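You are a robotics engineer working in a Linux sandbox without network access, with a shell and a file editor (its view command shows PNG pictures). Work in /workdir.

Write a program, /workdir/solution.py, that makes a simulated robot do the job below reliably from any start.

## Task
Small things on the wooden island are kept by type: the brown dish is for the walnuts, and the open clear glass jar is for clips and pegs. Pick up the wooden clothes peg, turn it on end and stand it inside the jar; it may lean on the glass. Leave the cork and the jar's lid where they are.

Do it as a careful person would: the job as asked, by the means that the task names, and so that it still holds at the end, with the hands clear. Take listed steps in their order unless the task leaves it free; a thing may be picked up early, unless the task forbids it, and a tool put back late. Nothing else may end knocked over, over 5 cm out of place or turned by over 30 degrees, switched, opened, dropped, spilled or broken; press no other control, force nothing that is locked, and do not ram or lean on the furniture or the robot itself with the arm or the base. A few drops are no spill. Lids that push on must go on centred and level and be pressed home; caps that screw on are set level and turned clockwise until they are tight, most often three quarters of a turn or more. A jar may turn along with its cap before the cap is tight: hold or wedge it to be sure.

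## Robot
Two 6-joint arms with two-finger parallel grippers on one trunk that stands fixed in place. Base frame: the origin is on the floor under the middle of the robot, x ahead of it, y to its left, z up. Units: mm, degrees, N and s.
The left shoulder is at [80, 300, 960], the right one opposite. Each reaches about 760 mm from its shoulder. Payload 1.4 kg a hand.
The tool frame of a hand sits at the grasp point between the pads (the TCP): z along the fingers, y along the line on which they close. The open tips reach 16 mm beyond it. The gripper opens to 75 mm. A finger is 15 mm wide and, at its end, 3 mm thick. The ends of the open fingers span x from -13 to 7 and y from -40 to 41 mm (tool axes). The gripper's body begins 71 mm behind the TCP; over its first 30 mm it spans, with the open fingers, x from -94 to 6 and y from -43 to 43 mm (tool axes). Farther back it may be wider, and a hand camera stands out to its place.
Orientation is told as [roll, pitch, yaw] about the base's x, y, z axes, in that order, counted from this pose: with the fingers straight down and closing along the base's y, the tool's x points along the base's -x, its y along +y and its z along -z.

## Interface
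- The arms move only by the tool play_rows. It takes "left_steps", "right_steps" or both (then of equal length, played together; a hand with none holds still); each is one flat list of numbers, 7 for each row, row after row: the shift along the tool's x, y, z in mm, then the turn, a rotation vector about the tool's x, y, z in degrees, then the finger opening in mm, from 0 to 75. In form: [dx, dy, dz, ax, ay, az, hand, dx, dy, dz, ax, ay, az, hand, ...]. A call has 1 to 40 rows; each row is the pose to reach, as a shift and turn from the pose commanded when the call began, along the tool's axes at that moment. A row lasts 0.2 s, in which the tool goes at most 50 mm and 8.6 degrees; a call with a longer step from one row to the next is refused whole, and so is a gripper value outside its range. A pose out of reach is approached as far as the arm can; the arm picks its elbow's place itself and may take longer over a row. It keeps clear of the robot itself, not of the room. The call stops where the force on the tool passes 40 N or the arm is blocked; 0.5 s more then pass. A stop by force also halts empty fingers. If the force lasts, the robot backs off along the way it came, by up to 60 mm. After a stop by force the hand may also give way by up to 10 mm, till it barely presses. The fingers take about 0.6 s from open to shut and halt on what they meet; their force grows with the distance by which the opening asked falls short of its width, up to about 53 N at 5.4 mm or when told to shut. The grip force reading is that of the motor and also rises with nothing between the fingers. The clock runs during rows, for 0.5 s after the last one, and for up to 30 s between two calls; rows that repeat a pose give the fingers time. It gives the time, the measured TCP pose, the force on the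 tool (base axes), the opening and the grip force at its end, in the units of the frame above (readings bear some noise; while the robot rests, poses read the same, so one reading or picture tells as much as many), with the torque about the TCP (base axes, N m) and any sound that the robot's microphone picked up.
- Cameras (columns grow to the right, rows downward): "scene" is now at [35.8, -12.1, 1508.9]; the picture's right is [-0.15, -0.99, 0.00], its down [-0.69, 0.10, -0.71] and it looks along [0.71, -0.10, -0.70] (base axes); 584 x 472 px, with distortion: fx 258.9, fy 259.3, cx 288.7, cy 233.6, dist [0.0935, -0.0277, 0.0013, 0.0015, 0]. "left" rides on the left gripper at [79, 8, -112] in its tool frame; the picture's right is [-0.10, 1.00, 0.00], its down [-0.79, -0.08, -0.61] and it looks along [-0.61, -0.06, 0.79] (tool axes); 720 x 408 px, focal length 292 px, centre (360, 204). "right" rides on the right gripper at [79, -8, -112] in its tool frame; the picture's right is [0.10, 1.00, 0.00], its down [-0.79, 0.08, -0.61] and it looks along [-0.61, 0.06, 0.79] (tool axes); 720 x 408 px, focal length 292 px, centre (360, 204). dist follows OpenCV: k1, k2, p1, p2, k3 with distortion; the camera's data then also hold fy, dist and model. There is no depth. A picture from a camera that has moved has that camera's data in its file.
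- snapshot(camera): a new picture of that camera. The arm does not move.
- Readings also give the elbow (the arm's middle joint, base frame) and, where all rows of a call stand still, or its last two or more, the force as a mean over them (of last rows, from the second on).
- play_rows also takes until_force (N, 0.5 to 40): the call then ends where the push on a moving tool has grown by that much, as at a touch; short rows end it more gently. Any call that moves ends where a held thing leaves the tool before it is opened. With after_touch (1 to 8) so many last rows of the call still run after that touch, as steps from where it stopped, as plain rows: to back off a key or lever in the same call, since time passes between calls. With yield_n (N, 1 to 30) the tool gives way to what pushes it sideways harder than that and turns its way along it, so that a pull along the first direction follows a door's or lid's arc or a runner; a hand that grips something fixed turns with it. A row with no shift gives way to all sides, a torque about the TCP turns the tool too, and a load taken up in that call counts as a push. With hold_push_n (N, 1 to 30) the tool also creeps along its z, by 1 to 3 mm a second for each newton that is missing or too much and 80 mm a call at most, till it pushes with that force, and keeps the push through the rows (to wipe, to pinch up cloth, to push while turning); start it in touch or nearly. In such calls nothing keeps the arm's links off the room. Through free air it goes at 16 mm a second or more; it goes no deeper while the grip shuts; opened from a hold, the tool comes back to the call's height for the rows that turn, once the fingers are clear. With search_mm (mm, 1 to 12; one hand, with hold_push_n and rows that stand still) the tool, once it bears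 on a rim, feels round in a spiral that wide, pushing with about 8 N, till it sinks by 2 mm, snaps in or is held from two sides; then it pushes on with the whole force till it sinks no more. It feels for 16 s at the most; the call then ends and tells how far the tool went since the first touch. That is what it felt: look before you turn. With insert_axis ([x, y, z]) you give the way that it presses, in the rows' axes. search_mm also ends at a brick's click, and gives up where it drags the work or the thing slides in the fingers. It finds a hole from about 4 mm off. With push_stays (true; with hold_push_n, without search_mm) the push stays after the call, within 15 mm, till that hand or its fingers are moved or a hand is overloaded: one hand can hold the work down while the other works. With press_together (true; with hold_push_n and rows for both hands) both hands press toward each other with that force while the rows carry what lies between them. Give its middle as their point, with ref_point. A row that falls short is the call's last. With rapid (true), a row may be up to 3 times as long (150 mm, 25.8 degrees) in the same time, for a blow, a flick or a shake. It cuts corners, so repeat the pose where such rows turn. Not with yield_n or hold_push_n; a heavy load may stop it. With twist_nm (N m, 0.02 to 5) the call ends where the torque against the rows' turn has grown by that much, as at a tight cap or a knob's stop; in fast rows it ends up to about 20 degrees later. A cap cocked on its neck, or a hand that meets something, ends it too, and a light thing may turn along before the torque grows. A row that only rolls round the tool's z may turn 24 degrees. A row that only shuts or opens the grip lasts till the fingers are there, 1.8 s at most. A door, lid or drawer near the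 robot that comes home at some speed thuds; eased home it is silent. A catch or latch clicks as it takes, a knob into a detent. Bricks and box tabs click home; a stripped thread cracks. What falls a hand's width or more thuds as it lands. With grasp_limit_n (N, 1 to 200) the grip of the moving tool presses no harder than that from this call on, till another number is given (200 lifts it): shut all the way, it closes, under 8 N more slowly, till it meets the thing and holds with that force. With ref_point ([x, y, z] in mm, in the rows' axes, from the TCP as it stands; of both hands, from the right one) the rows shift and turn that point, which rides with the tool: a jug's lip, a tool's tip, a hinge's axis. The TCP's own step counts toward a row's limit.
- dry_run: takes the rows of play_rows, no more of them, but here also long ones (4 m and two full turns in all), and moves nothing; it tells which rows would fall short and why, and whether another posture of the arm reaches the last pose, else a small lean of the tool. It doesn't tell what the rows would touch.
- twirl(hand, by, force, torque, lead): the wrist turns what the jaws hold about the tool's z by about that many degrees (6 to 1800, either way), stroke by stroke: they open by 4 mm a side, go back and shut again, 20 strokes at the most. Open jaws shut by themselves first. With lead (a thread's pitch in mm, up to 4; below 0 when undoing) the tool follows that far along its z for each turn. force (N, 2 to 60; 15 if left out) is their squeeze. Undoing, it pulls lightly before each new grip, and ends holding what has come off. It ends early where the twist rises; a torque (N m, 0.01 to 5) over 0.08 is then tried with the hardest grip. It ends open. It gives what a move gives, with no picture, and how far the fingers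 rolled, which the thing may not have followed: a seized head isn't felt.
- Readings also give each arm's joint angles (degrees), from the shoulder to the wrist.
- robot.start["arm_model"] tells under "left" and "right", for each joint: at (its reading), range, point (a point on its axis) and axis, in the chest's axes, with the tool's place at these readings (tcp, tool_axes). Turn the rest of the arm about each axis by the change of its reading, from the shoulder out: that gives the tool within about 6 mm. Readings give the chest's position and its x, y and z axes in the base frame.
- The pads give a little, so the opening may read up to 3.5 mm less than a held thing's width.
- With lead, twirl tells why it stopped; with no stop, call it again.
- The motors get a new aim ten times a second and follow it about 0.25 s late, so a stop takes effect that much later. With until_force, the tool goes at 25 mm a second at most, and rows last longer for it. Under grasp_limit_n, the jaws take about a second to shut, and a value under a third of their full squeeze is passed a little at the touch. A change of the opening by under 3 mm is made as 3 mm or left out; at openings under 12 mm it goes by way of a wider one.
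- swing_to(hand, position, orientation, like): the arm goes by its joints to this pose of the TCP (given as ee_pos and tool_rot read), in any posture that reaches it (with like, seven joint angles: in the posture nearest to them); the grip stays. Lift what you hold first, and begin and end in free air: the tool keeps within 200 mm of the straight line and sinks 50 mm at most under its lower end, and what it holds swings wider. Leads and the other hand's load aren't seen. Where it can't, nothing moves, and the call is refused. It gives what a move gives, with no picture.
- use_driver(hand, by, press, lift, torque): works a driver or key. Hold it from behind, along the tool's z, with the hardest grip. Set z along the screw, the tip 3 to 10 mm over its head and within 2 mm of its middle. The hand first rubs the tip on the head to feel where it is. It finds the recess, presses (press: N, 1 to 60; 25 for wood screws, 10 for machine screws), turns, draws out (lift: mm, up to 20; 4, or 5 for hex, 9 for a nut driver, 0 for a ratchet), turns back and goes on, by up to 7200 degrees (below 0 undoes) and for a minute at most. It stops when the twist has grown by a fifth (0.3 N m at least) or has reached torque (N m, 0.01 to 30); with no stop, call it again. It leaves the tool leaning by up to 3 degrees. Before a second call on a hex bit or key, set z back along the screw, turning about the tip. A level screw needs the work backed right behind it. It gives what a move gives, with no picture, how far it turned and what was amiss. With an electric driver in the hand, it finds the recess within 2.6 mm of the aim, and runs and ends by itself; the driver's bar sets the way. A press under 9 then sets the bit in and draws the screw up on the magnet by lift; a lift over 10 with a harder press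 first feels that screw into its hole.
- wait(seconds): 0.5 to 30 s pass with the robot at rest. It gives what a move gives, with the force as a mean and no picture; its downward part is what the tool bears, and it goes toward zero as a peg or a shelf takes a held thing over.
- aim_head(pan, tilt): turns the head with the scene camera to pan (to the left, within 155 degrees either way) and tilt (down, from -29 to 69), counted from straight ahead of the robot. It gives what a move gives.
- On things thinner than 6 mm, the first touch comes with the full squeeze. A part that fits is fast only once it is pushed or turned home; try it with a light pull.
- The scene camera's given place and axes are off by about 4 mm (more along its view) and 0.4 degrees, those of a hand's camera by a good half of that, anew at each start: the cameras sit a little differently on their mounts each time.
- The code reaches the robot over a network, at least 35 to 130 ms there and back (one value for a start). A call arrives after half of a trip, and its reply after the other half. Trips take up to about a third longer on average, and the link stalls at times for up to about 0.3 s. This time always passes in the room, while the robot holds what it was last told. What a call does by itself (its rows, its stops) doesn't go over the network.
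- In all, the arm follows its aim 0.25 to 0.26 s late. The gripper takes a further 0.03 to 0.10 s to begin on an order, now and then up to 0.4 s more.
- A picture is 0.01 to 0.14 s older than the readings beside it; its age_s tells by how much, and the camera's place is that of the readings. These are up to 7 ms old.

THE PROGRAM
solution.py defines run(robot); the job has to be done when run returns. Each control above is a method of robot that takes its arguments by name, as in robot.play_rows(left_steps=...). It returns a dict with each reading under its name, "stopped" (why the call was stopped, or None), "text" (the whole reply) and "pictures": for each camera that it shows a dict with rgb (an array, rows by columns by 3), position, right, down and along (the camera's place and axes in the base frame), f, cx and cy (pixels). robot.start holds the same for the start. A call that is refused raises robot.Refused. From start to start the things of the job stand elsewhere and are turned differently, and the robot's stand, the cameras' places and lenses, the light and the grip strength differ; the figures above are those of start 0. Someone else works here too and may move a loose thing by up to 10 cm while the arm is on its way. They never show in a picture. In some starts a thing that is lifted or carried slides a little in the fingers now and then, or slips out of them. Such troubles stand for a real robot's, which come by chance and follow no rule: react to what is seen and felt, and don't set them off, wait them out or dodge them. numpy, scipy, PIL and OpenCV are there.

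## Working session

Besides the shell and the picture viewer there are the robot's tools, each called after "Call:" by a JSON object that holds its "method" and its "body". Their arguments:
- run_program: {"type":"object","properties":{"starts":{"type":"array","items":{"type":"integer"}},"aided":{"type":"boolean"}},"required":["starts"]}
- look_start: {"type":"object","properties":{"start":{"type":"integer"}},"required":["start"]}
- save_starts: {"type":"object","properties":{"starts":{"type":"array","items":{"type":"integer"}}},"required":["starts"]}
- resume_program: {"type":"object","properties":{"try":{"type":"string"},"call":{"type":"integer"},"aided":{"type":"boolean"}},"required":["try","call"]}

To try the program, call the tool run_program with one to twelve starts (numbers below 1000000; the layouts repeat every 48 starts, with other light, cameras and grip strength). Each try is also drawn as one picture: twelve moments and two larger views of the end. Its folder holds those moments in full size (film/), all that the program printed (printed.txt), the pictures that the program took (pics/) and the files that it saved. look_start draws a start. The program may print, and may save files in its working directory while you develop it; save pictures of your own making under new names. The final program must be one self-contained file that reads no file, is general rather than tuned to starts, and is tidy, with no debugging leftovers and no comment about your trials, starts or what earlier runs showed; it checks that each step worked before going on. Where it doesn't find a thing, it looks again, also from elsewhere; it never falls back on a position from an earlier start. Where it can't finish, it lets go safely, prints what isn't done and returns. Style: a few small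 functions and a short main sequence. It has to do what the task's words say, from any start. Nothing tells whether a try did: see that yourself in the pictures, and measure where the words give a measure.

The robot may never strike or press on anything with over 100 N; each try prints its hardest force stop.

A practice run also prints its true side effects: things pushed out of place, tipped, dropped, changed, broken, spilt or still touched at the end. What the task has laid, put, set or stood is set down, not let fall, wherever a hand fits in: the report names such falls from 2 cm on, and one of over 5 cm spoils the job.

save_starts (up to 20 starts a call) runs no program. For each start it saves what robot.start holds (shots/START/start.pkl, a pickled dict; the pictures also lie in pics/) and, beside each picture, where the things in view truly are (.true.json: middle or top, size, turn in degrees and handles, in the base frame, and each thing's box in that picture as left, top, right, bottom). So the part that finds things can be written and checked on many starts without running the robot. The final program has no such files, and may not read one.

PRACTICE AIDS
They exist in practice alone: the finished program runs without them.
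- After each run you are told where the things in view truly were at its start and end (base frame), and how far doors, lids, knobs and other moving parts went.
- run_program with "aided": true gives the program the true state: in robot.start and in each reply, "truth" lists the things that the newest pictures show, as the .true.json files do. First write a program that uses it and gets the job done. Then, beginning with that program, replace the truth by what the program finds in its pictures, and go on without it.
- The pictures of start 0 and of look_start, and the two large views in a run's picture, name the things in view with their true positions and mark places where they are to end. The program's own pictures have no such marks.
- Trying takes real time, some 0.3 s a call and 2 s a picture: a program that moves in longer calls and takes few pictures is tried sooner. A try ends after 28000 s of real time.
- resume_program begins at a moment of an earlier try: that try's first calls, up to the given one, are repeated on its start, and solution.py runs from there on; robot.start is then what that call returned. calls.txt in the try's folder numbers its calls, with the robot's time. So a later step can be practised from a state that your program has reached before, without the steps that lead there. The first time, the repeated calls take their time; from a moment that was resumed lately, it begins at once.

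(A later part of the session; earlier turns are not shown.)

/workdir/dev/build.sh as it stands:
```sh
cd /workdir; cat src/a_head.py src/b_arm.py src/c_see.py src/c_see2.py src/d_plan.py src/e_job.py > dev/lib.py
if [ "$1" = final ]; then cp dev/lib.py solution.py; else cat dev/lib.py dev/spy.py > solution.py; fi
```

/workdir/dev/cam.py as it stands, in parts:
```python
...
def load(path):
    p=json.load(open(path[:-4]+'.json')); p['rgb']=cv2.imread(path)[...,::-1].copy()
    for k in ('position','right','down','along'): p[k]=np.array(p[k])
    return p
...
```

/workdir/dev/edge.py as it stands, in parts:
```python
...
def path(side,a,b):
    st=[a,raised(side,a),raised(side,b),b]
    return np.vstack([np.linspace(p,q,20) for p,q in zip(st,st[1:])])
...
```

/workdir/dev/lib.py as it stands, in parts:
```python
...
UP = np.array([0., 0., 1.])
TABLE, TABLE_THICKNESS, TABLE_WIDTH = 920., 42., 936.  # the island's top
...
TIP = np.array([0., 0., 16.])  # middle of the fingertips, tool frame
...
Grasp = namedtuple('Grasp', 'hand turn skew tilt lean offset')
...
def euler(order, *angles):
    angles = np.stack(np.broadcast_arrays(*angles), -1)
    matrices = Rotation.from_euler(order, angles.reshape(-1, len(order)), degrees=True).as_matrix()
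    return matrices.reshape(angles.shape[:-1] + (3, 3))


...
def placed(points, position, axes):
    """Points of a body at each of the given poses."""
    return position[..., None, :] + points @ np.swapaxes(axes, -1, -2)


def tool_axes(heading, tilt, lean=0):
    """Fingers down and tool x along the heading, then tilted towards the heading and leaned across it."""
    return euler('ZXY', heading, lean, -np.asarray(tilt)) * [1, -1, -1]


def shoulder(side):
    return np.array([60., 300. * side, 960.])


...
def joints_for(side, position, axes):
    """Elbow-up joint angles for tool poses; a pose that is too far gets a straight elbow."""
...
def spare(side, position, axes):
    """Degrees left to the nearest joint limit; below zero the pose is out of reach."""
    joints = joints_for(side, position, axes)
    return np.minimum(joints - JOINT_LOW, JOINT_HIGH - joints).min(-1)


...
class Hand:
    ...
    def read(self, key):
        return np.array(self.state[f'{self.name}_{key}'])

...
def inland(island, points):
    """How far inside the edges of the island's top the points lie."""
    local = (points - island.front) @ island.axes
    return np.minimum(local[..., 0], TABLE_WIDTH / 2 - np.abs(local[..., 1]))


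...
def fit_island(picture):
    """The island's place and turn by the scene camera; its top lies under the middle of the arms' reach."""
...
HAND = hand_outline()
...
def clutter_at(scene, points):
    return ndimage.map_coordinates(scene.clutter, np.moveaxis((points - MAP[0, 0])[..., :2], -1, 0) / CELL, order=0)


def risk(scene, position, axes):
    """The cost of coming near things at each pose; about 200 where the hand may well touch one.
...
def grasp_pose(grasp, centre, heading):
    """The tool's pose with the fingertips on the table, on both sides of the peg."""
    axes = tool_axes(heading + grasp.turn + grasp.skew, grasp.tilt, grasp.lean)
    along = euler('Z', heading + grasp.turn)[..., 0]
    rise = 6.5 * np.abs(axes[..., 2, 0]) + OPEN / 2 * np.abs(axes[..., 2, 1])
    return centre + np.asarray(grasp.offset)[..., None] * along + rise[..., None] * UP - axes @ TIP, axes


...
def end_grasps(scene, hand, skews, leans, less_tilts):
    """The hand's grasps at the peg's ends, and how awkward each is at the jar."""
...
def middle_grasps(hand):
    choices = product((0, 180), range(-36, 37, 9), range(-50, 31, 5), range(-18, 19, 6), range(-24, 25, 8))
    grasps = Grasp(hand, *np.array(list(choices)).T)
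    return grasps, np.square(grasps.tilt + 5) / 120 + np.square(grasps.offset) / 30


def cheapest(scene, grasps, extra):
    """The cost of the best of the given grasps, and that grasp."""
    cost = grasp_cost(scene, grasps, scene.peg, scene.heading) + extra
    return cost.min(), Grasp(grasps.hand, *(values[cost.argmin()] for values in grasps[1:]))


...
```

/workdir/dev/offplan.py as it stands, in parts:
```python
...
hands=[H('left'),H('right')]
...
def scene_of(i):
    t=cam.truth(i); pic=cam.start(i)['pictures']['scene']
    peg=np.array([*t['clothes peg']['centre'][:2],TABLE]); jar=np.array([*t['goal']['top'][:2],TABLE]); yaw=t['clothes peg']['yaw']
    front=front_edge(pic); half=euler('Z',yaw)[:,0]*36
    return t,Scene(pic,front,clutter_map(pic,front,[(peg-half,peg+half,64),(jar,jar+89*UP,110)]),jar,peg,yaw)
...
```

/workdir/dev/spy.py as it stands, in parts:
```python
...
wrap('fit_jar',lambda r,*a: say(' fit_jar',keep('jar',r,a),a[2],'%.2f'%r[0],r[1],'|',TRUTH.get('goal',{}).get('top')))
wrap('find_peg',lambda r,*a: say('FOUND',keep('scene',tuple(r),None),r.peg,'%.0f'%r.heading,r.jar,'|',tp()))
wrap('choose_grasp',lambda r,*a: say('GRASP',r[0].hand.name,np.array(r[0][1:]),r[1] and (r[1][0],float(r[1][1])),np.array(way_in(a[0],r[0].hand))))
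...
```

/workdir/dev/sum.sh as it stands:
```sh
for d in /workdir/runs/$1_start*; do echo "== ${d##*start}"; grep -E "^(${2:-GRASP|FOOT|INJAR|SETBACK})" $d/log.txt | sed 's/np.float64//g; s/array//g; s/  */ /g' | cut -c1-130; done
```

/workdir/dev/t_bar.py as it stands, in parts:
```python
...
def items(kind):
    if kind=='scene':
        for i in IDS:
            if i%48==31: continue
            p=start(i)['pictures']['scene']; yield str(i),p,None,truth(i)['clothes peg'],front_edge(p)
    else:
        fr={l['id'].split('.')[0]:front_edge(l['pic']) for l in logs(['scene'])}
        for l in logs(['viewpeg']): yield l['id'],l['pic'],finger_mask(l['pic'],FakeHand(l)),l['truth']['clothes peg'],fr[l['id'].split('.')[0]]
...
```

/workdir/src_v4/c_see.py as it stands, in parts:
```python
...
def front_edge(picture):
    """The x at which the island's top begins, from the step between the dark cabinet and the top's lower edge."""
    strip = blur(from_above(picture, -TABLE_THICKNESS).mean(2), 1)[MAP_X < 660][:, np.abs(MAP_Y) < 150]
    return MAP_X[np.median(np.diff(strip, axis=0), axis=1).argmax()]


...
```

Call:
{"method": "run_program", "body": {"starts": [35,83,131,80,81,82,86], "aided": true}}

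```text
start 35: the program crashed; ended at 115 s after 46 calls; force stops 0; side effects: none; picture: runs/025_start35/film.png
truly, at the start (base frame, mm): clothes peg middle [518.0, 111.0, 925.0], turned -68.0 degrees; nut jar top [703.0, 117.0, 924.0], turned -129.0 degrees; cork middle [391.0, 245.0, 939.0], turned 135.0 degrees; compactor safety knob middle [518.0, 408.0, 725.0], turned to -0.0 degrees (shut 0.0, open 90.0); jar lid middle [679.0, 255.0, 927.0], turned 135.0 degrees
truly, at the end (base frame, mm): clothes peg middle [705.0, 117.0, 960.0], turned -165.0 degrees; nut jar top [703.0, 117.0, 924.0], turned -129.0 degrees; cork middle [391.0, 245.0, 939.0], turned 135.0 degrees; jar lid middle [679.0, 255.0, 927.0], turned 135.0 degrees
truly, parts that move: compactor safety knob turns from 0 (shut) to 90 (open) degrees: -0 at the start, -0 to -0 on the way, -0 at the end; compactor ram slides from 0 (shut) to 335 (open) mm: 0 at the start, 0 to 0 on the way, 0 at the end; nut cracker lever turns from -32 (shut) to 9 (open) degrees: -31.9 at the start, -31.9 to -31.9 on the way, -31.9 at the end
The peg stands in the jar.
Traceback (most recent call last):
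  File "solution.py", line 891, in run
    finally: pickle.dump(LOG,open('log.pkl','wb'))
             ~~~~~~~~~~~^^^^^^^^^^^^^^^^^^^^^^^^^^
_pickle.PicklingError: Can't pickle <class '<run_path>.Island'>: import of module '<run_path>' failed

start 83: the program crashed; ended at 220 s after 81 calls; force stops 0; side effects: none; picture: runs/025_start83/film.png
truly, at the start (base frame, mm): clothes peg middle [518.0, 111.0, 925.0], turned -68.0 degrees; nut jar top [703.0, 117.0, 924.0], turned -129.0 degrees; cork middle [391.0, 245.0, 939.0], turned 135.0 degrees; compactor start key middle [403.0, 283.0, 732.0], slid to -0.0 (shut 0.0, open 4.0); compactor safety knob middle [518.0, 408.0, 725.0], turned to -0.0 degrees (shut 0.0, open 90.0); jar lid middle [679.0, 255.0, 927.0], turned 135.0 degrees
truly, at the end (base frame, mm): clothes peg middle [705.0, 113.0, 960.0], turned -12.0 degrees; nut jar top [703.0, 117.0, 924.0], turned -129.0 degrees; cork middle [391.0, 245.0, 939.0], turned 135.0 degrees; jar lid middle [679.0, 255.0, 927.0], turned 135.0 degrees
truly, parts that move: compactor start key slides from 0 (shut) to 4 (open) mm: -0 at the start, -0 to -0 on the way, -0 at the end; compactor safety knob turns from 0 (shut) to 90 (open) degrees: -0 at the start, -0 to -0 on the way, -0 at the end; compactor ram slides from 0 (shut) to 335 (open) mm: 0 at the start, 0 to 0 on the way, 0 at the end; nut cracker lever turns from -32 (shut) to 9 (open) degrees: -31.9 at the start, -31.9 to -31.9 on the way, -31.9 at the end
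Looking again, since the peg is not where it was.
The peg stands in the jar.
Traceback (most recent call last):
  File "solution.py", line 891, in run
    finally: pickle.dump(LOG,open('log.pkl','wb'))
             ~~~~~~~~~~~^^^^^^^^^^^^^^^^^^^^^^^^^^
_pickle.PicklingError: Can't pickle <class '<run_path>.Island'>: import of module '<run_path>' failed

start 131: the program crashed; ended at 150 s after 58 calls; force stops 0; side effects: none; picture: runs/025_start131/film.png
truly, at the start (base frame, mm): clothes peg middle [518.0, 111.0, 925.0], turned -68.0 degrees; nut jar top [703.0, 117.0, 924.0], turned -129.0 degrees; cork middle [391.0, 245.0, 939.0], turned 135.0 degrees; compactor safety knob middle [518.0, 408.0, 725.0], turned to -0.0 degrees (shut 0.0, open 90.0); jar lid middle [679.0, 255.0, 927.0], turned 135.0 degrees
truly, at the end (base frame, mm): clothes peg middle [709.0, 110.0, 960.0], turned 131.0 degrees; nut jar top [704.0, 116.0, 924.0], turned -132.0 degrees; cork middle [391.0, 245.0, 939.0], turned 135.0 degrees; jar lid middle [679.0, 255.0, 927.0], turned 135.0 degrees
truly, parts that move: compactor safety knob turns from 0 (shut) to 90 (open) degrees: -0 at the start, -0 to -0 on the way, -0 at the end; compactor ram slides from 0 (shut) to 335 (open) mm: 0 at the start, 0 to 0 on the way, 0 at the end; nut cracker lever turns from -32 (shut) to 9 (open) degrees: -31.9 at the start, -31.9 to -31.9 on the way, -31.9 at the end
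Looking again, since the peg is not where it was.
The peg stands in the jar.
Traceback (most recent call last):
  File "solution.py", line 891, in run
    finally: pickle.dump(LOG,open('log.pkl','wb'))
             ~~~~~~~~~~~^^^^^^^^^^^^^^^^^^^^^^^^^^
_pickle.PicklingError: Can't pickle <class '<run_path>.Island'>: import of module '<run_path>' failed

start 80: the program crashed; ended at 184 s after 74 calls; force stops 0; side effects: none; picture: runs/025_start80/film.png
truly, at the start (base frame, mm): clothes peg middle [575.0, 22.0, 925.0], turned 73.0 degrees; nut jar top [670.0, -42.0, 924.0], turned 145.0 degrees; cork middle [564.0, 200.0, 939.0], turned 90.0 degrees; nut cracker middle [660.0, -400.0, 957.0], turned -90.0 degrees; nut cracker lever middle [660.0, -393.0, 1062.0], turned to -31.9 degrees (shut -32.0, open 9.0); nut jar middle [670.0, -42.0, 964.0], turned 145.0 degrees
truly, at the end (base frame, mm): clothes peg middle [670.0, -46.0, 960.0], turned 121.0 degrees; nut jar top [670.0, -42.0, 924.0], turned 145.0 degrees; nut cracker lever middle [660.0, -393.0, 1062.0], turned to -31.9 degrees (shut -32.0, open 9.0); cork middle [564.0, 200.0, 939.0], turned 90.0 degrees; nut cracker middle [660.0, -400.0, 957.0], turned -90.0 degrees
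truly, parts that move: nut cracker lever turns from -32 (shut) to 9 (open) degrees: -31.9 at the start, -31.9 to -31.9 on the way, -31.9 at the end
The peg stands in the jar.
Traceback (most recent call last):
  File "solution.py", line 891, in run
    finally: pickle.dump(LOG,open('log.pkl','wb'))
             ~~~~~~~~~~~^^^^^^^^^^^^^^^^^^^^^^^^^^
_pickle.PicklingError: Can't pickle <class '<run_path>.Island'>: import of module '<run_path>' failed

start 81: the program crashed; ended at 283 s after 111 calls; force stops 0; side effects: none; picture: runs/025_start81/film.png
truly, at the start (base frame, mm): clothes peg middle [613.0, 155.0, 925.0], turned 120.0 degrees; nut jar top [750.0, 25.0, 924.0], turned 83.0 degrees; nut cracker middle [660.0, -300.0, 957.0], turned -90.0 degrees; nut cracker lever middle [660.0, -293.0, 1062.0], turned to -31.9 degrees (shut -32.0, open 9.0); walnut middle [839.0, -352.0, 944.0], turned 113.0 degrees
truly, at the end (base frame, mm): clothes peg middle [745.0, 25.0, 959.0], turned 165.0 degrees; nut jar top [750.0, 25.0, 924.0], turned 83.0 degrees; nut cracker lever middle [660.0, -293.0, 1062.0], turned to -31.9 degrees (shut -32.0, open 9.0); nut cracker middle [660.0, -300.0, 957.0], turned -90.0 degrees; cork middle [650.0, 350.0, 939.0], turned 90.0 degrees
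truly, parts that move: nut cracker lever turns from -32 (shut) to 9 (open) degrees: -31.9 at the start, -31.9 to -31.9 on the way, -31.9 at the end
Looking again, since the peg has shifted in the fingers.
The peg stands in the jar.
Traceback (most recent call last):
  File "solution.py", line 891, in run
    finally: pickle.dump(LOG,open('log.pkl','wb'))
             ~~~~~~~~~~~^^^^^^^^^^^^^^^^^^^^^^^^^^
_pickle.PicklingError: Can't pickle <class '<run_path>.Island'>: import of module '<run_path>' failed

start 82: the program crashed; ended at 116 s after 44 calls; force stops 0; side effects: none; picture: runs/025_start82/film.png
truly, at the start (base frame, mm): clothes peg middle [388.0, 84.0, 925.0], turned 59.0 degrees; nut jar top [405.0, -35.0, 924.0], turned 21.0 degrees; cork middle [389.0, 300.0, 939.0], turned 90.0 degrees; nut cracker lever middle [460.0, -293.0, 1062.0], turned to -31.9 degrees (shut -32.0, open 9.0); nut cracker middle [460.0, -300.0, 957.0], turned -90.0 degrees; nut jar middle [405.0, -35.0, 964.0], turned 21.0 degrees; jar lid middle [660.0, 200.0, 927.0], turned 90.0 degrees; walnut middle [639.0, -352.0, 944.0], turned 113.0 degrees; side plate middle [660.0, -340.0, 932.0], turned 95.0 degrees; walnut middle [660.0, -316.0, 944.0], turned 113.0 degrees
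truly, at the end (base frame, mm): clothes peg middle [414.0, -39.0, 960.0], turned -48.0 degrees; nut jar top [405.0, -35.0, 924.0], turned 22.0 degrees; nut cracker lever middle [460.0, -293.0, 1062.0], turned to -31.9 degrees (shut -32.0, open 9.0); cork middle [389.0, 300.0, 939.0], turned 90.0 degrees; nut cracker middle [460.0, -300.0, 957.0], turned -90.0 degrees; nut jar middle [405.0, -35.0, 964.0], turned 22.0 degrees; walnut middle [639.0, -352.0, 944.0], turned 113.0 degrees; walnut middle [660.0, -316.0, 944.0], turned 113.0 degrees; side plate middle [660.0, -340.0, 932.0], turned 95.0 degrees; walnut middle [681.0, -352.0, 944.0], turned 103.0 degrees; jar lid middle [660.0, 200.0, 927.0], turned 90.0 degrees
truly, parts that move: nut cracker lever turns from -32 (shut) to 9 (open) degrees: -31.9 at the start, -31.9 to -31.9 on the way, -31.9 at the end
The peg stands in the jar.
Traceback (most recent call last):
  File "solution.py", line 891, in run
    finally: pickle.dump(LOG,open('log.pkl','wb'))
             ~~~~~~~~~~~^^^^^^^^^^^^^^^^^^^^^^^^^^
_pickle.PicklingError: Can't pickle <class '<run_path>.Island'>: import of module '<run_path>' failed

start 86: the program crashed; ended at 202 s after 79 calls; force stops 0; side effects: none; picture: runs/025_start86/film.png
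truly, at the start (base frame, mm): clothes peg middle [595.0, -65.0, 925.0], turned -9.0 degrees; nut jar top [434.0, -129.0, 924.0], turned 123.0 degrees; nut cracker lever middle [460.0, -493.0, 1062.0], turned to -31.9 degrees (shut -32.0, open 9.0); nut cracker middle [460.0, -500.0, 957.0], turned -90.0 degrees; cork middle [450.0, 37.0, 939.0], turned 90.0 degrees; nut jar middle [434.0, -129.0, 964.0], turned 123.0 degrees; walnut middle [639.0, -552.0, 944.0], turned 113.0 degrees; walnut middle [660.0, -516.0, 944.0], turned 113.0 degrees; side plate middle [660.0, -540.0, 932.0], turned 95.0 degrees
truly, at the end (base frame, mm): clothes peg middle [441.0, -133.0, 960.0], turned 130.0 degrees; nut jar top [434.0, -129.0, 924.0], turned 122.0 degrees; nut cracker lever middle [460.0, -493.0, 1062.0], turned to -31.9 degrees (shut -32.0, open 9.0); nut jar middle [434.0, -129.0, 964.0], turned 122.0 degrees; nut cracker middle [460.0, -500.0, 957.0], turned -90.0 degrees; cork middle [450.0, 37.0, 939.0], turned 90.0 degrees
truly, parts that move: nut cracker lever turns from -32 (shut) to 9 (open) degrees: -31.9 at the start, -31.9 to -31.9 on the way, -31.9 at the end
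The peg stands in the jar.
Traceback (most recent call last):
  File "solution.py", line 891, in run
    finally: pickle.dump(LOG,open('log.pkl','wb'))
             ~~~~~~~~~~~^^^^^^^^^^^^^^^^^^^^^^^^^^
_pickle.PicklingError: Can't pickle <class '<run_path>.Island'>: import of module '<run_path>' failed
```

```bash
cd /workdir && ls runs | tail -8 && sh dev/sum.sh 025
```

```text
023_start41
025_start131
025_start35
025_start80
025_start81
025_start82
025_start83
025_start86
== 131
GRASP left [180. -15. 23. 0. -28.] None [ 32.4 -16.3 61. 8. 12. ]
SETBACK in pick_up the peg is not where it was
GRASP left [180. -10. 23. 8. -28.] None [ 32.4 -16.3 61. 8. 12. ]
FOOT [54.9 -0.2 41.9]
INJAR True ([709.0, 110.0, 960.0], 131.0, 90, [924.0, 996.0])
== 35
GRASP left [180. -15. 24. 0. -28.] None [ 30.8 -16.1 60. 8. 12.7]
FOOT [60.2 0.7 40.5]
INJAR True ([705.0, 117.0, 960.0], -165.0, 90, [924.0, 996.0])
== 80
GRASP right [180 -27 -45 0 0] (([ 550., -220., 920.]), 72.0) [29.2 24.2 59. 8. 13.3]
GRASP right [ 0. 0. 25. -4. -28.] None [29.2 24.1 59. 8. 13.3]
FOOT [53.3 1. 39.7]
INJAR True ([670.0, -46.0, 960.0], 121.0, 90, [924.0, 996.0])
== 81
GRASP left [ 0 9 -40 0 0] (([550., 260., 920.]), 240.0) [ 57.6 -21.7 79. 8. 1.9]
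GRASP left [ 0. 0. 10. -4. -28.] None [ 57.6 -21.7 79. 8. 1.9]
FOOT [60.5 -0.4 36.8]
SETBACK in stand_in_jar the peg has shifted in the fingers
INJAR False ([546.0, 264.0, 925.0], -121.0, 0, [920.0, 930.0])
GRASP left [ 0. 0. 10. -4. -28.] None [ 57.6 -21.7 79. 8. 1.9]
FOOT [63.1 -0.8 29.8]
INJAR True ([745.0, 25.0, 959.0], 165.0, 115, [924.0, 994.0])
== 82
GRASP left [180. 5. 30. 4. -28.] None [ 1.2 -42.7 45. 8. 24.5]
FOOT [47.8 -0.1 59.1]
INJAR True ([414.0, -39.0, 960.0], -48.0, 75, [924.0, 996.0])
== 83
GRASP left [ 0 9 -20 -6 0] (([450., 80., 920.]), 84.0) [ 30.8 -16.2 60. 8. 12.7]
SETBACK in pick_up the peg is not where it was
GRASP left [ 0 0 -45 0 -8] (([490., 80., 920.]), 216.0) [ 30.8 -16.2 60. 8. 12.7]
GRASP left [ 0. 0. 24. 0. -28.] None [ 30.8 -16.2 60. 8. 12.7]
FOOT [58.6 -0.4 40.5]
INJAR True ([705.0, 113.0, 960.0], -12.0, 90, [924.0, 996.0])
== 86
GRASP right [180 0 -40 0 16] (([410., -20., 920.]), 24.0) [ 1.2 24.7 45. 8. 24.5]
GRASP left [ 0. 0. 30. 0. -28.] None [ 1.2 -48.6 45. 8. 24.5]
FOOT [55.4 1. 48.3]
INJAR True ([441.0, -133.0, 960.0], 130.0, 72, [924.0, 996.0])
```

View /workdir/runs/025_start35/film.png

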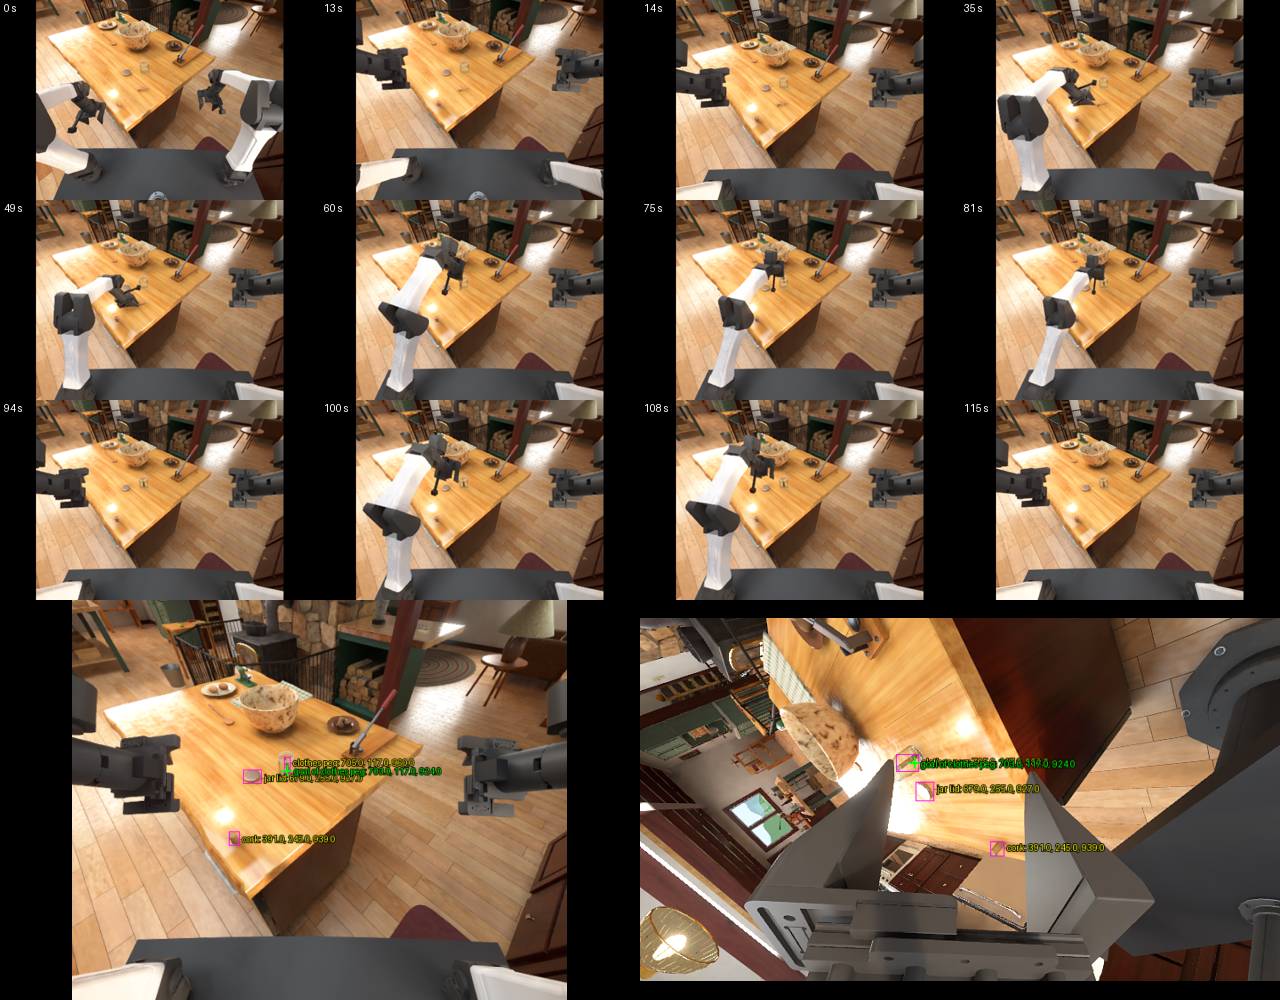

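```bash
cd /workdir && sed -i "s/keep('scene',tuple(r),None)/keep('scene',tuple(r._replace(island=tuple(r.island))),None)/" dev/spy.py && ls -d runs/*start31 runs/*start79 runs/*start127 2>/dev/null; cat dev/offplan.py; for d in $(ls -d runs/*start31); do cat $d/printed.txt | head -20; grep -E "^(FOUND|GRASP|SETBACK)" $d/log.txt | head -5; done
```

```text
runs/018_start31
runs/021_start31
import sys,time; sys.path[:0]=['/workdir','/workdir/dev']
import cam; from lib import *
class H:
    def __init__(s,n): s.name=n; s.side=1 if n=='left' else -1
    def holds_peg(s): return HOLD
HOLD=True
hands=[H('left'),H('right')]
def clearance(t,position,axes,jar=True):
    P=placed(HAND,position,axes); out={}
    def cyl(c,r,h): return np.maximum(np.linalg.norm(P[:,:2]-c[:2],axis=1)-r,P[:,2]-TABLE-h).min()
    if jar: out['jar']=cyl(np.array(t['goal']['top']),33,89)
    if 'jar lid' in t: out['lid']=cyl(np.array(t['jar lid']['centre']),32,14)
    if 'cork' in t: out['cork']=cyl(np.array(t['cork']['centre']),11,38)
    if 'nut cracker' in t:
        c=np.array(t['nut cracker']['centre']); d=P-c
        out['nc']=min(np.maximum.reduce([abs(d[:,0])-45,abs(d[:,1])-150,P[:,2]-TABLE-25]).min(),
          np.maximum.reduce([abs(d[:,0])-18,abs(d[:,1])-145,P[:,2]-TABLE-80-0.62*np.maximum(125-d[:,1],0)]).min())
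    k=min(out,key=out.get); return f'{k}{out[k]:.0f}' if out[k]<25 else ''
def scene_of(i):
    t=cam.truth(i); pic=cam.start(i)['pictures']['scene']
    peg=np.array([*t['clothes peg']['centre'][:2],TABLE]); jar=np.array([*t['goal']['top'][:2],TABLE]); yaw=t['clothes peg']['yaw']
    front=front_edge(pic); half=euler('Z',yaw)[:,0]*36
    return t,Scene(pic,front,clutter_map(pic,front,[(peg-half,peg+half,64),(jar,jar+89*UP,110)]),jar,peg,yaw)
if __name__=='__main__':
  for i in map(int,sys.argv[1:]) if sys.argv[1:] else range(32):
    t,sc=scene_of(i)
    if i>=48:
      rng=np.random.default_rng(i)
      while True:
        pg=sc.peg+np.r_[rng.uniform(-75,75,2),0]
        if pg[0]>sc.front+50 and np.linalg.norm(pg-sc.jar)>85 and clutter_at(sc,pg[None])[0]==0: break
      sc=sc._replace(peg=pg,heading=sc.heading+rng.uniform(-20,20))
    t0=time.time(); o=[]
    try:
      for k in range(4):
        g,spot=choose_grasp(sc,hands,25+15*k); o.append(f"{g.hand.name[0]}{[int(v) for v in g[1:]]} c{float(grasp_cost(sc,g,sc.peg[None],np.array([sc.heading]))[0]):.0f} {clearance(t,*grasp_pose(g,sc.peg,sc.heading))}")
        if spot is None:
            c,d,th,fw,dp=way_in(sc,g.hand); p,a,th=mouth_pose(g.hand.side,d,sc.jar+euler('Z',d)@[fw,0,89-dp],TIP_CORNER,th); o.append(f'th{th} f{fw} d{dp:.0f} c{c:.0f} {clearance(t,p,a,False)}'); break
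        s,h=spot; o.append(f"-> {s[:2].astype(int)} {h:.0f} {clearance(t,*grasp_pose(g._replace(skew=0),s,h))}"); sc=sc._replace(peg=s,heading=h)
    except Setback as e: o.append(str(e))
    print(i%48,int(sc.front-t['nut cracker']['centre'][0]+162) if 'nut cracker' in t else '?',*o,f'{time.time()-t0:.1f}s')
Looking again, since no arm has a way to the peg.
Looking again, since no arm has a way to the peg.
Looking again, since no arm has a way to the peg.
Looking again, since no arm has a way to the peg.
Looking again, since no arm has a way to the peg.
Looking again, since no arm has a way to the peg.
Looking again, since no arm has a way to the peg.
Looking again, since no arm has a way to the peg.
Looking again, since no arm has a way to the peg.
Looking again, since no arm has a way to the peg.
Looking again, since no arm has a way to the peg.
Looking again, since no arm has a way to the peg.
Not done: the peg was not seen standing in the jar.
FOUND 21 [740.  76. 920.] 124 [635.3  54.4 920. ] | ([747.0, 62.0, 925.0], 125.0, 0, [920.0, 930.0])
SETBACK in choose_grasp no arm has a way to the peg
FOUND 44 [740.  76. 920.] 124 [635.3  54.9 920. ] | ([747.0, 62.0, 925.0], 125.0, 0, [920.0, 930.0])
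SETBACK in choose_grasp no arm has a way to the peg
FOUND 65 [742.  74. 920.] 124 [635.3  54.4 920. ] | ([747.0, 62.0, 925.0], 125.0, 0, [920.0, 930.0])cat: runs/021_start31/printed.txt: No such file or directory
grep: runs/021_start31/log.txt: No such file or directory
```

Call:
{"method": "look_start", "body": {"start": 31}}

```text
clock: 0.0
left_ee_pos: [396.9, 297.4, 886.0]
left_tool_rot: [-0.4, 0.0, -0.6]
left_ft_force: [-0.8, 0.2, 0.6]
left_moment: [0.02, 0.0, -0.02]
left_grip_width: 75.0
left_finger_force: 0.0
left_joint angles: [0.3, 26.7, 0.0, 93.1, 60.2, 89.6, -0.3]
left_elbow: [199.0, 299.0, 1195.9]
right_ee_pos: [394.2, -300.9, 884.9]
right_tool_rot: [0.4, 0.7, 0.1]
right_ft_force: [-0.7, 0.2, 0.0]
right_moment: [0.02, -0.01, 0.01]
right_grip_width: 75.0
right_finger_force: 0.0
right_joint angles: [-0.3, 26.8, 0.0, 93.3, 60.6, 89.6, -0.4]
right_elbow: [198.9, -300.9, 1196.0]
chest position: [-0.1, 0.2, 960.1]
chest axes: [[1.0, 0.0, 0.0], [0.0, 1.0, 0.0], [0.0, 0.0, 1.0]]
head pan, tilt: [14.2, 49.4]
pictures: runs/026_start31/pics/000_scene.png, runs/026_start31/pics/000_right.png, runs/026_start31/pics/000_left.png
```

View /workdir/runs/026_start31/pics/000_scene.png

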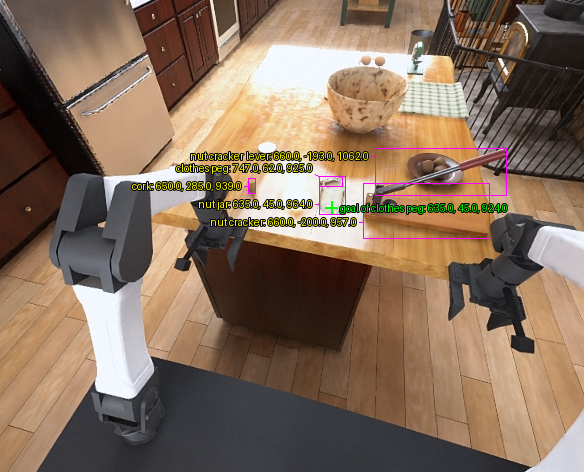

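```bash
cd /workdir && cat dev/cam.py; ls shots | tr '\n' ' '; python3 -c "
import json;[print(t) for t in json.load(open('shots/31/pics/000_scene.true.json'))]" 2>/dev/null || ls shots/31
```

```text
import numpy as np, cv2, json, pickle
def project(p,P):
    P=np.asarray(P,float); d=P-np.asarray(p['position'])
    z=d@np.asarray(p['along']); x=d@np.asarray(p['right'])/z; y=d@np.asarray(p['down'])/z
    if 'dist' in p:
        k1,k2,p1,p2,k3=p['dist']; r2=x*x+y*y; k=1+k1*r2+k2*r2*r2+k3*r2**3
        x,y=x*k+2*p1*x*y+p2*(r2+2*x*x), y*k+p1*(r2+2*y*y)+2*p2*x*y
    return np.stack([p['f']*x+p['cx'],p.get('fy',p['f'])*y+p['cy']],-1)
def truth(i):
    d={}
    for c in ('scene','left','right'):
        for x in json.load(open(f'/workdir/shots/{i}/pics/000_{c}.true.json'))['things']:
            if 'centre' in x: d.setdefault(x['name'],x)
            elif 'top' in x: d.setdefault('goal',x)
    return d
def start(i): return pickle.load(open(f'/workdir/shots/{i}/start.pkl','rb'))
def load(path):
    p=json.load(open(path[:-4]+'.json')); p['rgb']=cv2.imread(path)[...,::-1].copy()
    for k in ('position','right','down','along'): p[k]=np.array(p[k])
    return p
def rectify(p,o,a,b,ar,br,s):
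    A,B=np.meshgrid(np.arange(ar[0],ar[1],1/s),np.arange(br[0],br[1],1/s))
    uv=project(p,np.asarray(o)+A[...,None]*a+B[...,None]*b).astype(np.float32)
    return cv2.remap(p['rgb'],uv[...,0],uv[...,1],cv2.INTER_CUBIC)
0 1 10 100 101 102 103 104 105 106 107 108 109 11 110 111 112 113 114 115 116 117 118 119 12 120 121 122 123 124 125 126 127 13 131 14 15 16 17 179 18 19 2 20 21 22 227 23 24 25 26 27 28 29 3 30 31 32 33 34 35 36 37 38 39 4 40 41 48 49 5 50 51 52 53 54 55 56 57 58 59 6 60 61 62 63 64 65 66 67 68 69 7 70 71 72 73 74 75 76 77 78 79 8 83 9 96 97 98 99 time_s
things
```

```bash
cd /workdir && sh dev/build.sh && python3 - <<'EOF'
import re
s=open('dev/offplan.py').read()
s=s.replace("front=front_edge(pic);","front=fit_island(pic);").replace("if pg[0]>sc.front+50 and","if inland(sc.island,pg)>50 and").replace("int(sc.front-t['nut cracker']['centre'][0]+162) if 'nut cracker' in t else '?',","")
open('dev/offplan.py','w').write(s)
EOF
cat > dev/far.py <<'EOF'
import sys; sys.path[:0]=['/workdir','/workdir/dev']
from offplan import *
t,sc=scene_of(31)
print({k:v.get('centre',v.get('top')) for k,v in t.items()})
rng=np.random.default_rng(0)
N=3000000
for hand in hands:
    g=Grasp(hand,rng.choice([0,180],N),rng.uniform(-90,90,N),rng.uniform(-70,70,N),rng.uniform(-60,60,N),rng.uniform(-32,32,N))
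    p,a=grasp_pose(g,sc.peg,sc.heading)
    room=spare(hand.side,p,a); ok=room>0
    G=np.column_stack(g[1:])[ok]; p,a,room=p[ok],a[ok],room[ok]
    P=placed(HAND,p,a)
    jar=np.maximum(np.linalg.norm(P[...,:2]-sc.jar[:2],axis=-1)-33,P[...,2]-TABLE-89).min(1)
    body=np.linalg.norm(HAND-TIP,axis=1)>60
    tab=(P[:,body,2]-TABLE).min(1)
    print(hand.name,ok.sum())
    for ms,ml in ((36,18),(45,25),(45,35),(60,18),(60,30),(90,18),(90,60)):
        m=(abs(G[:,1])<=ms)&(abs(G[:,3])<=ml)&(room>2)
        if not m.any(): print(ms,ml,None); continue
        q=np.where(m,np.minimum(jar,tab+5),-999); i=q.argmax()
        print(ms,ml,G[i].round(),'room %.0f jar %.0f tab %.0f'%(room[i],jar[i],tab[i]),joints_for(hand.side,p[i],a[i]).round())
EOF
python3 dev/far.py
```

```text
{'clothes peg': [747.0, 62.0, 925.0], 'goal': [635.0, 45.0, 924.0], 'cork': [650.0, 285.0, 939.0], 'nut cracker': [660.0, -200.0, 957.0], 'nut cracker lever': [660.0, -193.0, 1062.0], 'nut jar': [635.0, 45.0, 964.0]}
left 82996
36 18 [  0.  11. -56. -17.  27.] room 6 jar -3 tab -7 [ 16.  67.  28.  28.  75. -30.]
45 25 [  0.   1. -55. -24.  32.] room 13 jar 3 tab -4 [ 15.  63.  35.  25.  70. -41.]
45 35 [  0.  44. -54.  33.  30.] room 9 jar 13 tab -2 [12. 66. 31. 24. 72. 28.]
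60 18 [  0.  11. -56. -17.  27.] room 6 jar -3 tab -7 [ 16.  67.  28.  28.  75. -30.]
60 30 [  0.  49. -52.  29.  29.] room 3 jar 6 tab 2 [13. 69. 25. 30. 79. 28.]
90 18 [  0.  11. -56. -17.  27.] room 6 jar -3 tab -7 [ 16.  67.  28.  28.  75. -30.]
90 60 [  0.  58. -45.  44.  28.] room 2 jar 21 tab 16 [11. 70. 24. 28. 71. 43.]
right 1276
36 18 None
45 25 None
45 35 None
60 18 None
60 30 None
90 18 None
90 60 [180. -67. -67.  59.  15.] room 9 jar -19 tab -20 [ 27.  76.  31.  -5.  78. -63.]
```

```bash
cd /workdir && cat > dev/far2.py <<'EOF'
import sys; sys.path[:0]=['/workdir','/workdir/dev']
from offplan import *
t,sc=scene_of(31)
rng=np.random.default_rng(0)
N=1500000
hand=hands[0]
for off in (0,10,20,28):
    target=sc.peg+euler('Z',sc.heading)@[off,0,10]
    H=np.column_stack([rng.uniform(0,360,N),rng.uniform(-80,80,N),rng.uniform(-80,80,N)])
    a=tool_axes(*H.T)
    corner=TIP-np.sign(a[:,2,:])*[6,3,0]
    p=target-np.einsum('nij,nj->ni',a,corner)
    room=spare(hand.side,p,a); ok=(room>3)&(spare(hand.side,p+14*UP,a)>2)
    H,p,a,room=H[ok],p[ok],a[ok],room[ok]
    P=placed(HAND,p,a)
    jar=np.maximum(np.linalg.norm(P[...,:2]-sc.jar[:2],axis=-1)-33,P[...,2]-TABLE-89).min(1)
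    body=np.linalg.norm(HAND-TIP,axis=1)>60
    tab=(P[:,body,2]-TABLE).min(1)
    r=risk(sc,p,a)
    for name,q in (('geo',np.minimum(jar,tab+5)),('risk',-r)):
        i=q.argmax()
        print(off,name,H[i].round(),'room %.0f jar %.0f tab %.0f risk %.0f slope %.0f'%(room[i],jar[i],tab[i],r[i],np.degrees(np.arcsin(-a[i,2,2]))),joints_for(hand.side,p[i],a[i]).round())
EOF
python3 dev/far2.py; python3 dev/offplan.py $(seq 0 41)
```

```text
0 geo [179. -49.  57.] room 8 jar 6 tab 1 risk 378 slope 21 [10. 72. 30. 10. 66. 54.]
0 risk [ 68. -43. -65.] room 9 jar 10 tab -3 risk 206 slope 18 [ 10.  73.  31.  18.  37. -98.]
10 geo [182. -48.  51.] room 9 jar 10 tab 6 risk 236 slope 25 [11. 70. 31. 16. 70. 49.]
10 risk [ 64. -38. -64.] room 10 jar 15 tab -2 risk 100 slope 20 [   9.   71.   32.   21.   37. -102.]
20 geo [184. -46.  48.] room 10 jar 17 tab 10 risk 117 slope 27 [11. 68. 32. 19. 71. 47.]
20 risk [ 77. -46. -57.] room 16 jar 16 tab 2 risk 68 slope 22 [ 10.  67.  38.  21.  40. -93.]
28 geo [187. -46.  45.] room 15 jar 17 tab 13 risk 86 slope 30 [12. 64. 37. 19. 76. 46.]
28 risk [186. -45.  52.] room 22 jar 24 tab 8 risk 27 slope 26 [10. 63. 44. 11. 71. 51.]
0 r[180, 18, -45, -12, 0] c28  -> [450  20] 336  r[0, 0, 30, 0, -28] c0  th45 f8 d25 c1  2.6s
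1 l[180, -18, -35, 0, 0] c20  -> [530 280] 60  l[0, 0, 28, 0, -28] c0  th56 f8 d15 c24  2.0s
2 l[0, 10, 30, -4, -28] c21  th45 f8 d25 c1  1.3s
3 r[180, 0, -45, 0, 0] c0  -> [510 -60] 324  r[0, 0, 30, 0, -28] c0  th45 f8 d25 c4  2.4s
4 l[180, -5, 30, 0, -28] c0  th45 f8 d25 c1  1.4s
5 l[180, 20, 30, 0, -28] c22  th48 f8 d22 c8  1.0s
6 r[180, 5, 30, 0, -28] c0  th45 f8 d25 c1  1.4s
7 r[0, 20, 30, 8, -28] c42  th45 f8 d25 c1  1.2s
8 l[180, 0, -25, 0, 0] c0  -> [450  20] 336  r[0, 0, 30, 0, -28] c0  th45 f8 d25 c1  2.2s
9 l[0, 5, 30, 0, -28] c2  th47 f8 d23 c6  1.3s
10 l[180, 36, -30, 0, 0] c27  -> [490 100] 36  l[0, 0, 30, 0, -28] c0  th45 f8 d25 c1  2.1s
11 r[0, 0, -35, -6, 24] c87  -> [410 -60] 132  r[180, 5, 10, 4, -28] c9  th74 f8 d5 c54 nc18 2.5s
12 l[180, -9, -40, 0, 0] c6  -> [510 -60] 324  r[0, 0, 30, 0, -28] c2  th45 f8 d25 c2  2.5s
13 r[0, 9, -50, -18, 8] c73 jar21 -> [470 200] 228  l[180, 0, 30, 0, -28] c2  th45 f8 d25 c1  1.9s
14 l[180, -18, 15, 0, 0] c12  -> [450 160] 228  l[180, 0, 30, 0, -28] c0  th45 f8 d25 c1  2.6s
15 r[0, 0, -25, 0, 0] c0  -> [ 470 -120] 264  r[180, 0, 26, 0, -28] c0  th45 f8 d25 c1  2.3s
16 l[0, -5, 29, 0, -28] c1  th55 f8 d16 c22  1.3s
17 r[0, 0, -45, 0, 8] c0  -> [410  60] 288  r[180, 0, 30, 0, -28] c0  th45 f8 d25 c1  2.7s
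18 l[0, -9, 0, 6, 0] c20  -> [410 180] 228  l[180, 0, 30, 0, -28] c0  th46 f8 d24 c4  2.2s
19 r[0, 0, -15, 0, 0] c0  -> [ 410 -140] 264  r[180, 0, 30, 0, -28] c0  th45 f8 d25 c1  2.4s
20 l[0, 20, 30, 0, -28] c22  th50 f8 d20 c13  1.2s
21 l[180, -18, -30, 0, 8] c6  -> [450 220] 48  l[0, 0, 30, 0, -28] c0  th45 f8 d25 c1  2.4s
22 l[180, -20, 30, -8, -28] c31  th45 f8 d25 c1  1.3s
23 l[180, -18, -40, 0, 0] c6  -> [470  80] 36  l[0, 0, 30, 0, -28] c1  th45 f8 d25 c1  2.5s
24 l[0, -15, 30, -4, -28] c10  th45 f8 d25 c1  1.2s
25 l[180, 0, -35, 0, 0] c0  -> [510 160] 48  l[0, 0, 10, -4, -28] c7  th86 f0 d-2 c67  1.5s
26 l[180, 15, 30, 8, -28] c27  th46 f8 d24 c4  1.0s
27 l[0, 18, -30, 0, 0] c7  -> [470 -60] 144  r[180, 0, 30, 0, -28] c1  th50 f8 d20 c13  2.5s
28 l[180, 0, -15, -18, 0] c35  -> [430  40] 264  l[0, 0, 30, 0, -28] c0  th45 f8 d25 c1  2.5s
29 l[180, 0, -40, 0, 0] c0  -> [510 -60] 324  r[0, 0, 30, 0, -28] c0  th49 f8 d21 c10  1.6s
30 l[180, 9, -25, -12, -8] c45  -> [570 220] 288  l[0, 0, 30, 0, -28] c0  th45 f8 d25 c1  1.9s
31 no arm has a way to the peg 0.1s
32 r[180, 0, -50, 0, 8] c10  -> [ 390 -120] 324  r[0, 0, 26, 0, -28] c1  th58 f8 d14 c28  2.5s
33 l[0, 27, -35, 0, 8] c15  -> [550 180] 228  l[180, 5, 10, -8, -28] c13  th79 f8 d2 c58  1.0s
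34 l[180, 10, 30, 4, -28] c7  th45 f8 d25 c1  1.4s
35 l[0, -15, 24, 0, -28] c10  th60 f8 d13 c31  0.9s
36 r[180, 15, 30, -8, -28] c46 jar23 th45 f8 d25 c1  1.3s
37 l[0, -10, 23, -4, -28] c7  th61 f8 d12 c32  1.3s
38 l[180, 0, -50, 6, 8] c57  -> [410 -20] 24  l[0, 0, 30, 0, -28] c7  th45 f8 d25 c1  2.4s
39 l[0, -10, 30, 0, -28] c3  th45 f8 d25 c1  1.4s
40 l[180, 27, 0, 18, 0] c52  -> [470 100] 36  l[0, 0, 30, 0, -28] c0  th45 f8 d25 c1  2.2s
41 l[0, 27, -50, -6, -8] c44  -> [470 100] 216  l[180, 0, 30, 0, -28] c0  th45 f8 d25 c1  2.7s
```

```bash
cd /workdir && cat > dev/far3.py <<'EOF'
import sys; sys.path[:0]=['/workdir','/workdir/dev']
from offplan import *
t,sc=scene_of(31)
for shift in ((0,0),(0,-35),(-25,-25),(-35,0),(-300,-300)):
    s=sc._replace(jar=sc.jar+[*shift,0])
    cost,g=cheapest(s,*middle_grasps(hands[0]))
    p,a=grasp_pose(g,s.peg,s.heading); P=placed(HAND,p,a)
    jar=np.maximum(np.linalg.norm(P[...,:2]-s.jar[:2],axis=-1)-33,P[...,2]-TABLE-89).min()
    body=np.linalg.norm(HAND-TIP,axis=1)>60
    print(shift,'%.0f'%cost,[int(v) for v in g[1:]],'jar %.0f tab %.0f'%(jar,(P[body,2]-TABLE).min()),joints_for(1,p,a).round())
EOF
python3 dev/far3.py; grep -h -E "^GRASP" runs/0{18,19,20,22,25}_start*/log.txt | sed 's/np.float64//g; s/array//g; s/  */ /g' | grep -E -- "-(50|45) " | cut -c1-60 | sort | uniq -c | sort -rn | head -30
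```

```text
(0, 0) inf [0, -36, -50, -18, -24] jar 23 tab 9 [ 13.  74.  14.  63.  45. -74.]
(0, -35) inf [0, -36, -50, -18, -24] jar 30 tab 9 [ 13.  74.  14.  63.  45. -74.]
(-25, -25) inf [0, -36, -50, -18, -24] jar 44 tab 9 [ 13.  74.  14.  63.  45. -74.]
(-35, 0) inf [0, -36, -50, -18, -24] jar 48 tab 9 [ 13.  74.  14.  63.  45. -74.]
(-300, -300) inf [0, -36, -50, -18, -24] jar 428 tab 9 [ 13.  74.  14.  63.  45. -74.]
      1 GRASP right [180 9 -45 0 0] (([ 541., -160., 920.]), 312.0) 
      1 GRASP right [180 18 -50 -6 -16] (([ 447., -140., 920.]), 324
      1 GRASP right [180 0 -45 0 0] (([453., 20., 920.]), 336.0) [ 1
      1 GRASP right [180 0 -45 0 0] (([405., 0., 920.]), 108.0) [ 3.
      1 GRASP right [180 -27 -45 0 0] (([ 550., -220., 920.]), 72.0)
      1 GRASP left [ 0 36 -50 -6 16] (([ 495., -100., 920.]), 144.0)
      1 GRASP left [ 0 0 -45 0 -8] (([490., 80., 920.]), 216.0) [ 30
```

```bash
cd /workdir && nproc && cp -r src src_v5 && cat > dev/far4.py <<'EOF'
import sys; sys.path[:0]=['/workdir','/workdir/dev']
from offplan import *
from multiprocessing import Pool
def job(i):
    t,sc0=scene_of(i); rng=np.random.default_rng(i); out=[]
    for k in range(8):
        while True:
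            d=rng.uniform(30,100)*euler('Z',rng.uniform(0,360))[:,0]; pg=sc0.peg+d
            if inland(sc0.island,pg)>50 and np.linalg.norm(pg-sc0.jar)>85 and clutter_at(sc0,pg[None])[0]==0: break
        sc=sc0._replace(peg=pg,heading=sc0.heading+rng.uniform(-20,20))
        best=[]
        for h in hands:
            best.append(cheapest(sc,*middle_grasps(h))[0]); 
            g,e=end_grasps(sc,h,range(-20,21,5),range(-8,9,4),(0,4,8)); best.append(cheapest(sc,g,e)[0])
        out.append((i,*pg[:2],sc.heading,min(best),min(np.linalg.norm(pg-shoulder(s)) for s in (1,-1)),np.linalg.norm(pg-sc.jar)))
    return out
with Pool(4) as p: R=np.array(sum(p.map(job,range(42)),[]))
np.save('dev/far4.npy',R)
np.set_printoptions(precision=0,suppress=True)
print(len(R),[(c,int((R[:,4]>c).sum())) for c in (50,100,150,200,300,500,900)])
print(R[R[:,4]>150])
EOF
OMP_NUM_THREADS=1 python3 dev/far4.py; grep -h -E "^FOUND" runs/0{17,18,19,22,25}_start*/log.txt | wc -l
```

```text
2
336 [(50, 47), (100, 23), (150, 13), (200, 11), (300, 9), (500, 8), (900, 7)]
[[  13.  680.   38. -150.  192.  675.  225.]
 [  28.  612.  114.  -80.  192.  584.  125.]
 [  28.  635.  150. -108.  307.  596.  167.]
 [  28.  603.  148.  -90.  226.  565.  143.]
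 [  31.  832.  100.  132.   inf  798.  205.]
 [  31.  719.    5.  107.   inf  723.   93.]
 [  31.  739.   98.  117.   inf  709.  117.]
 [  31.  764.   36.  141.   inf  753.  130.]
 [  31.  709.    1.  145.   inf  716.   86.]
 [  31.  791.  117.  133.   inf  755.  172.]
 [  31.  795.   -0.  132.   inf  795.  166.]
 [  41.  623.   29.   60.  240.  626.  105.]
 [  41.  659.   48.   48.  551.  651.  146.]]
116
```

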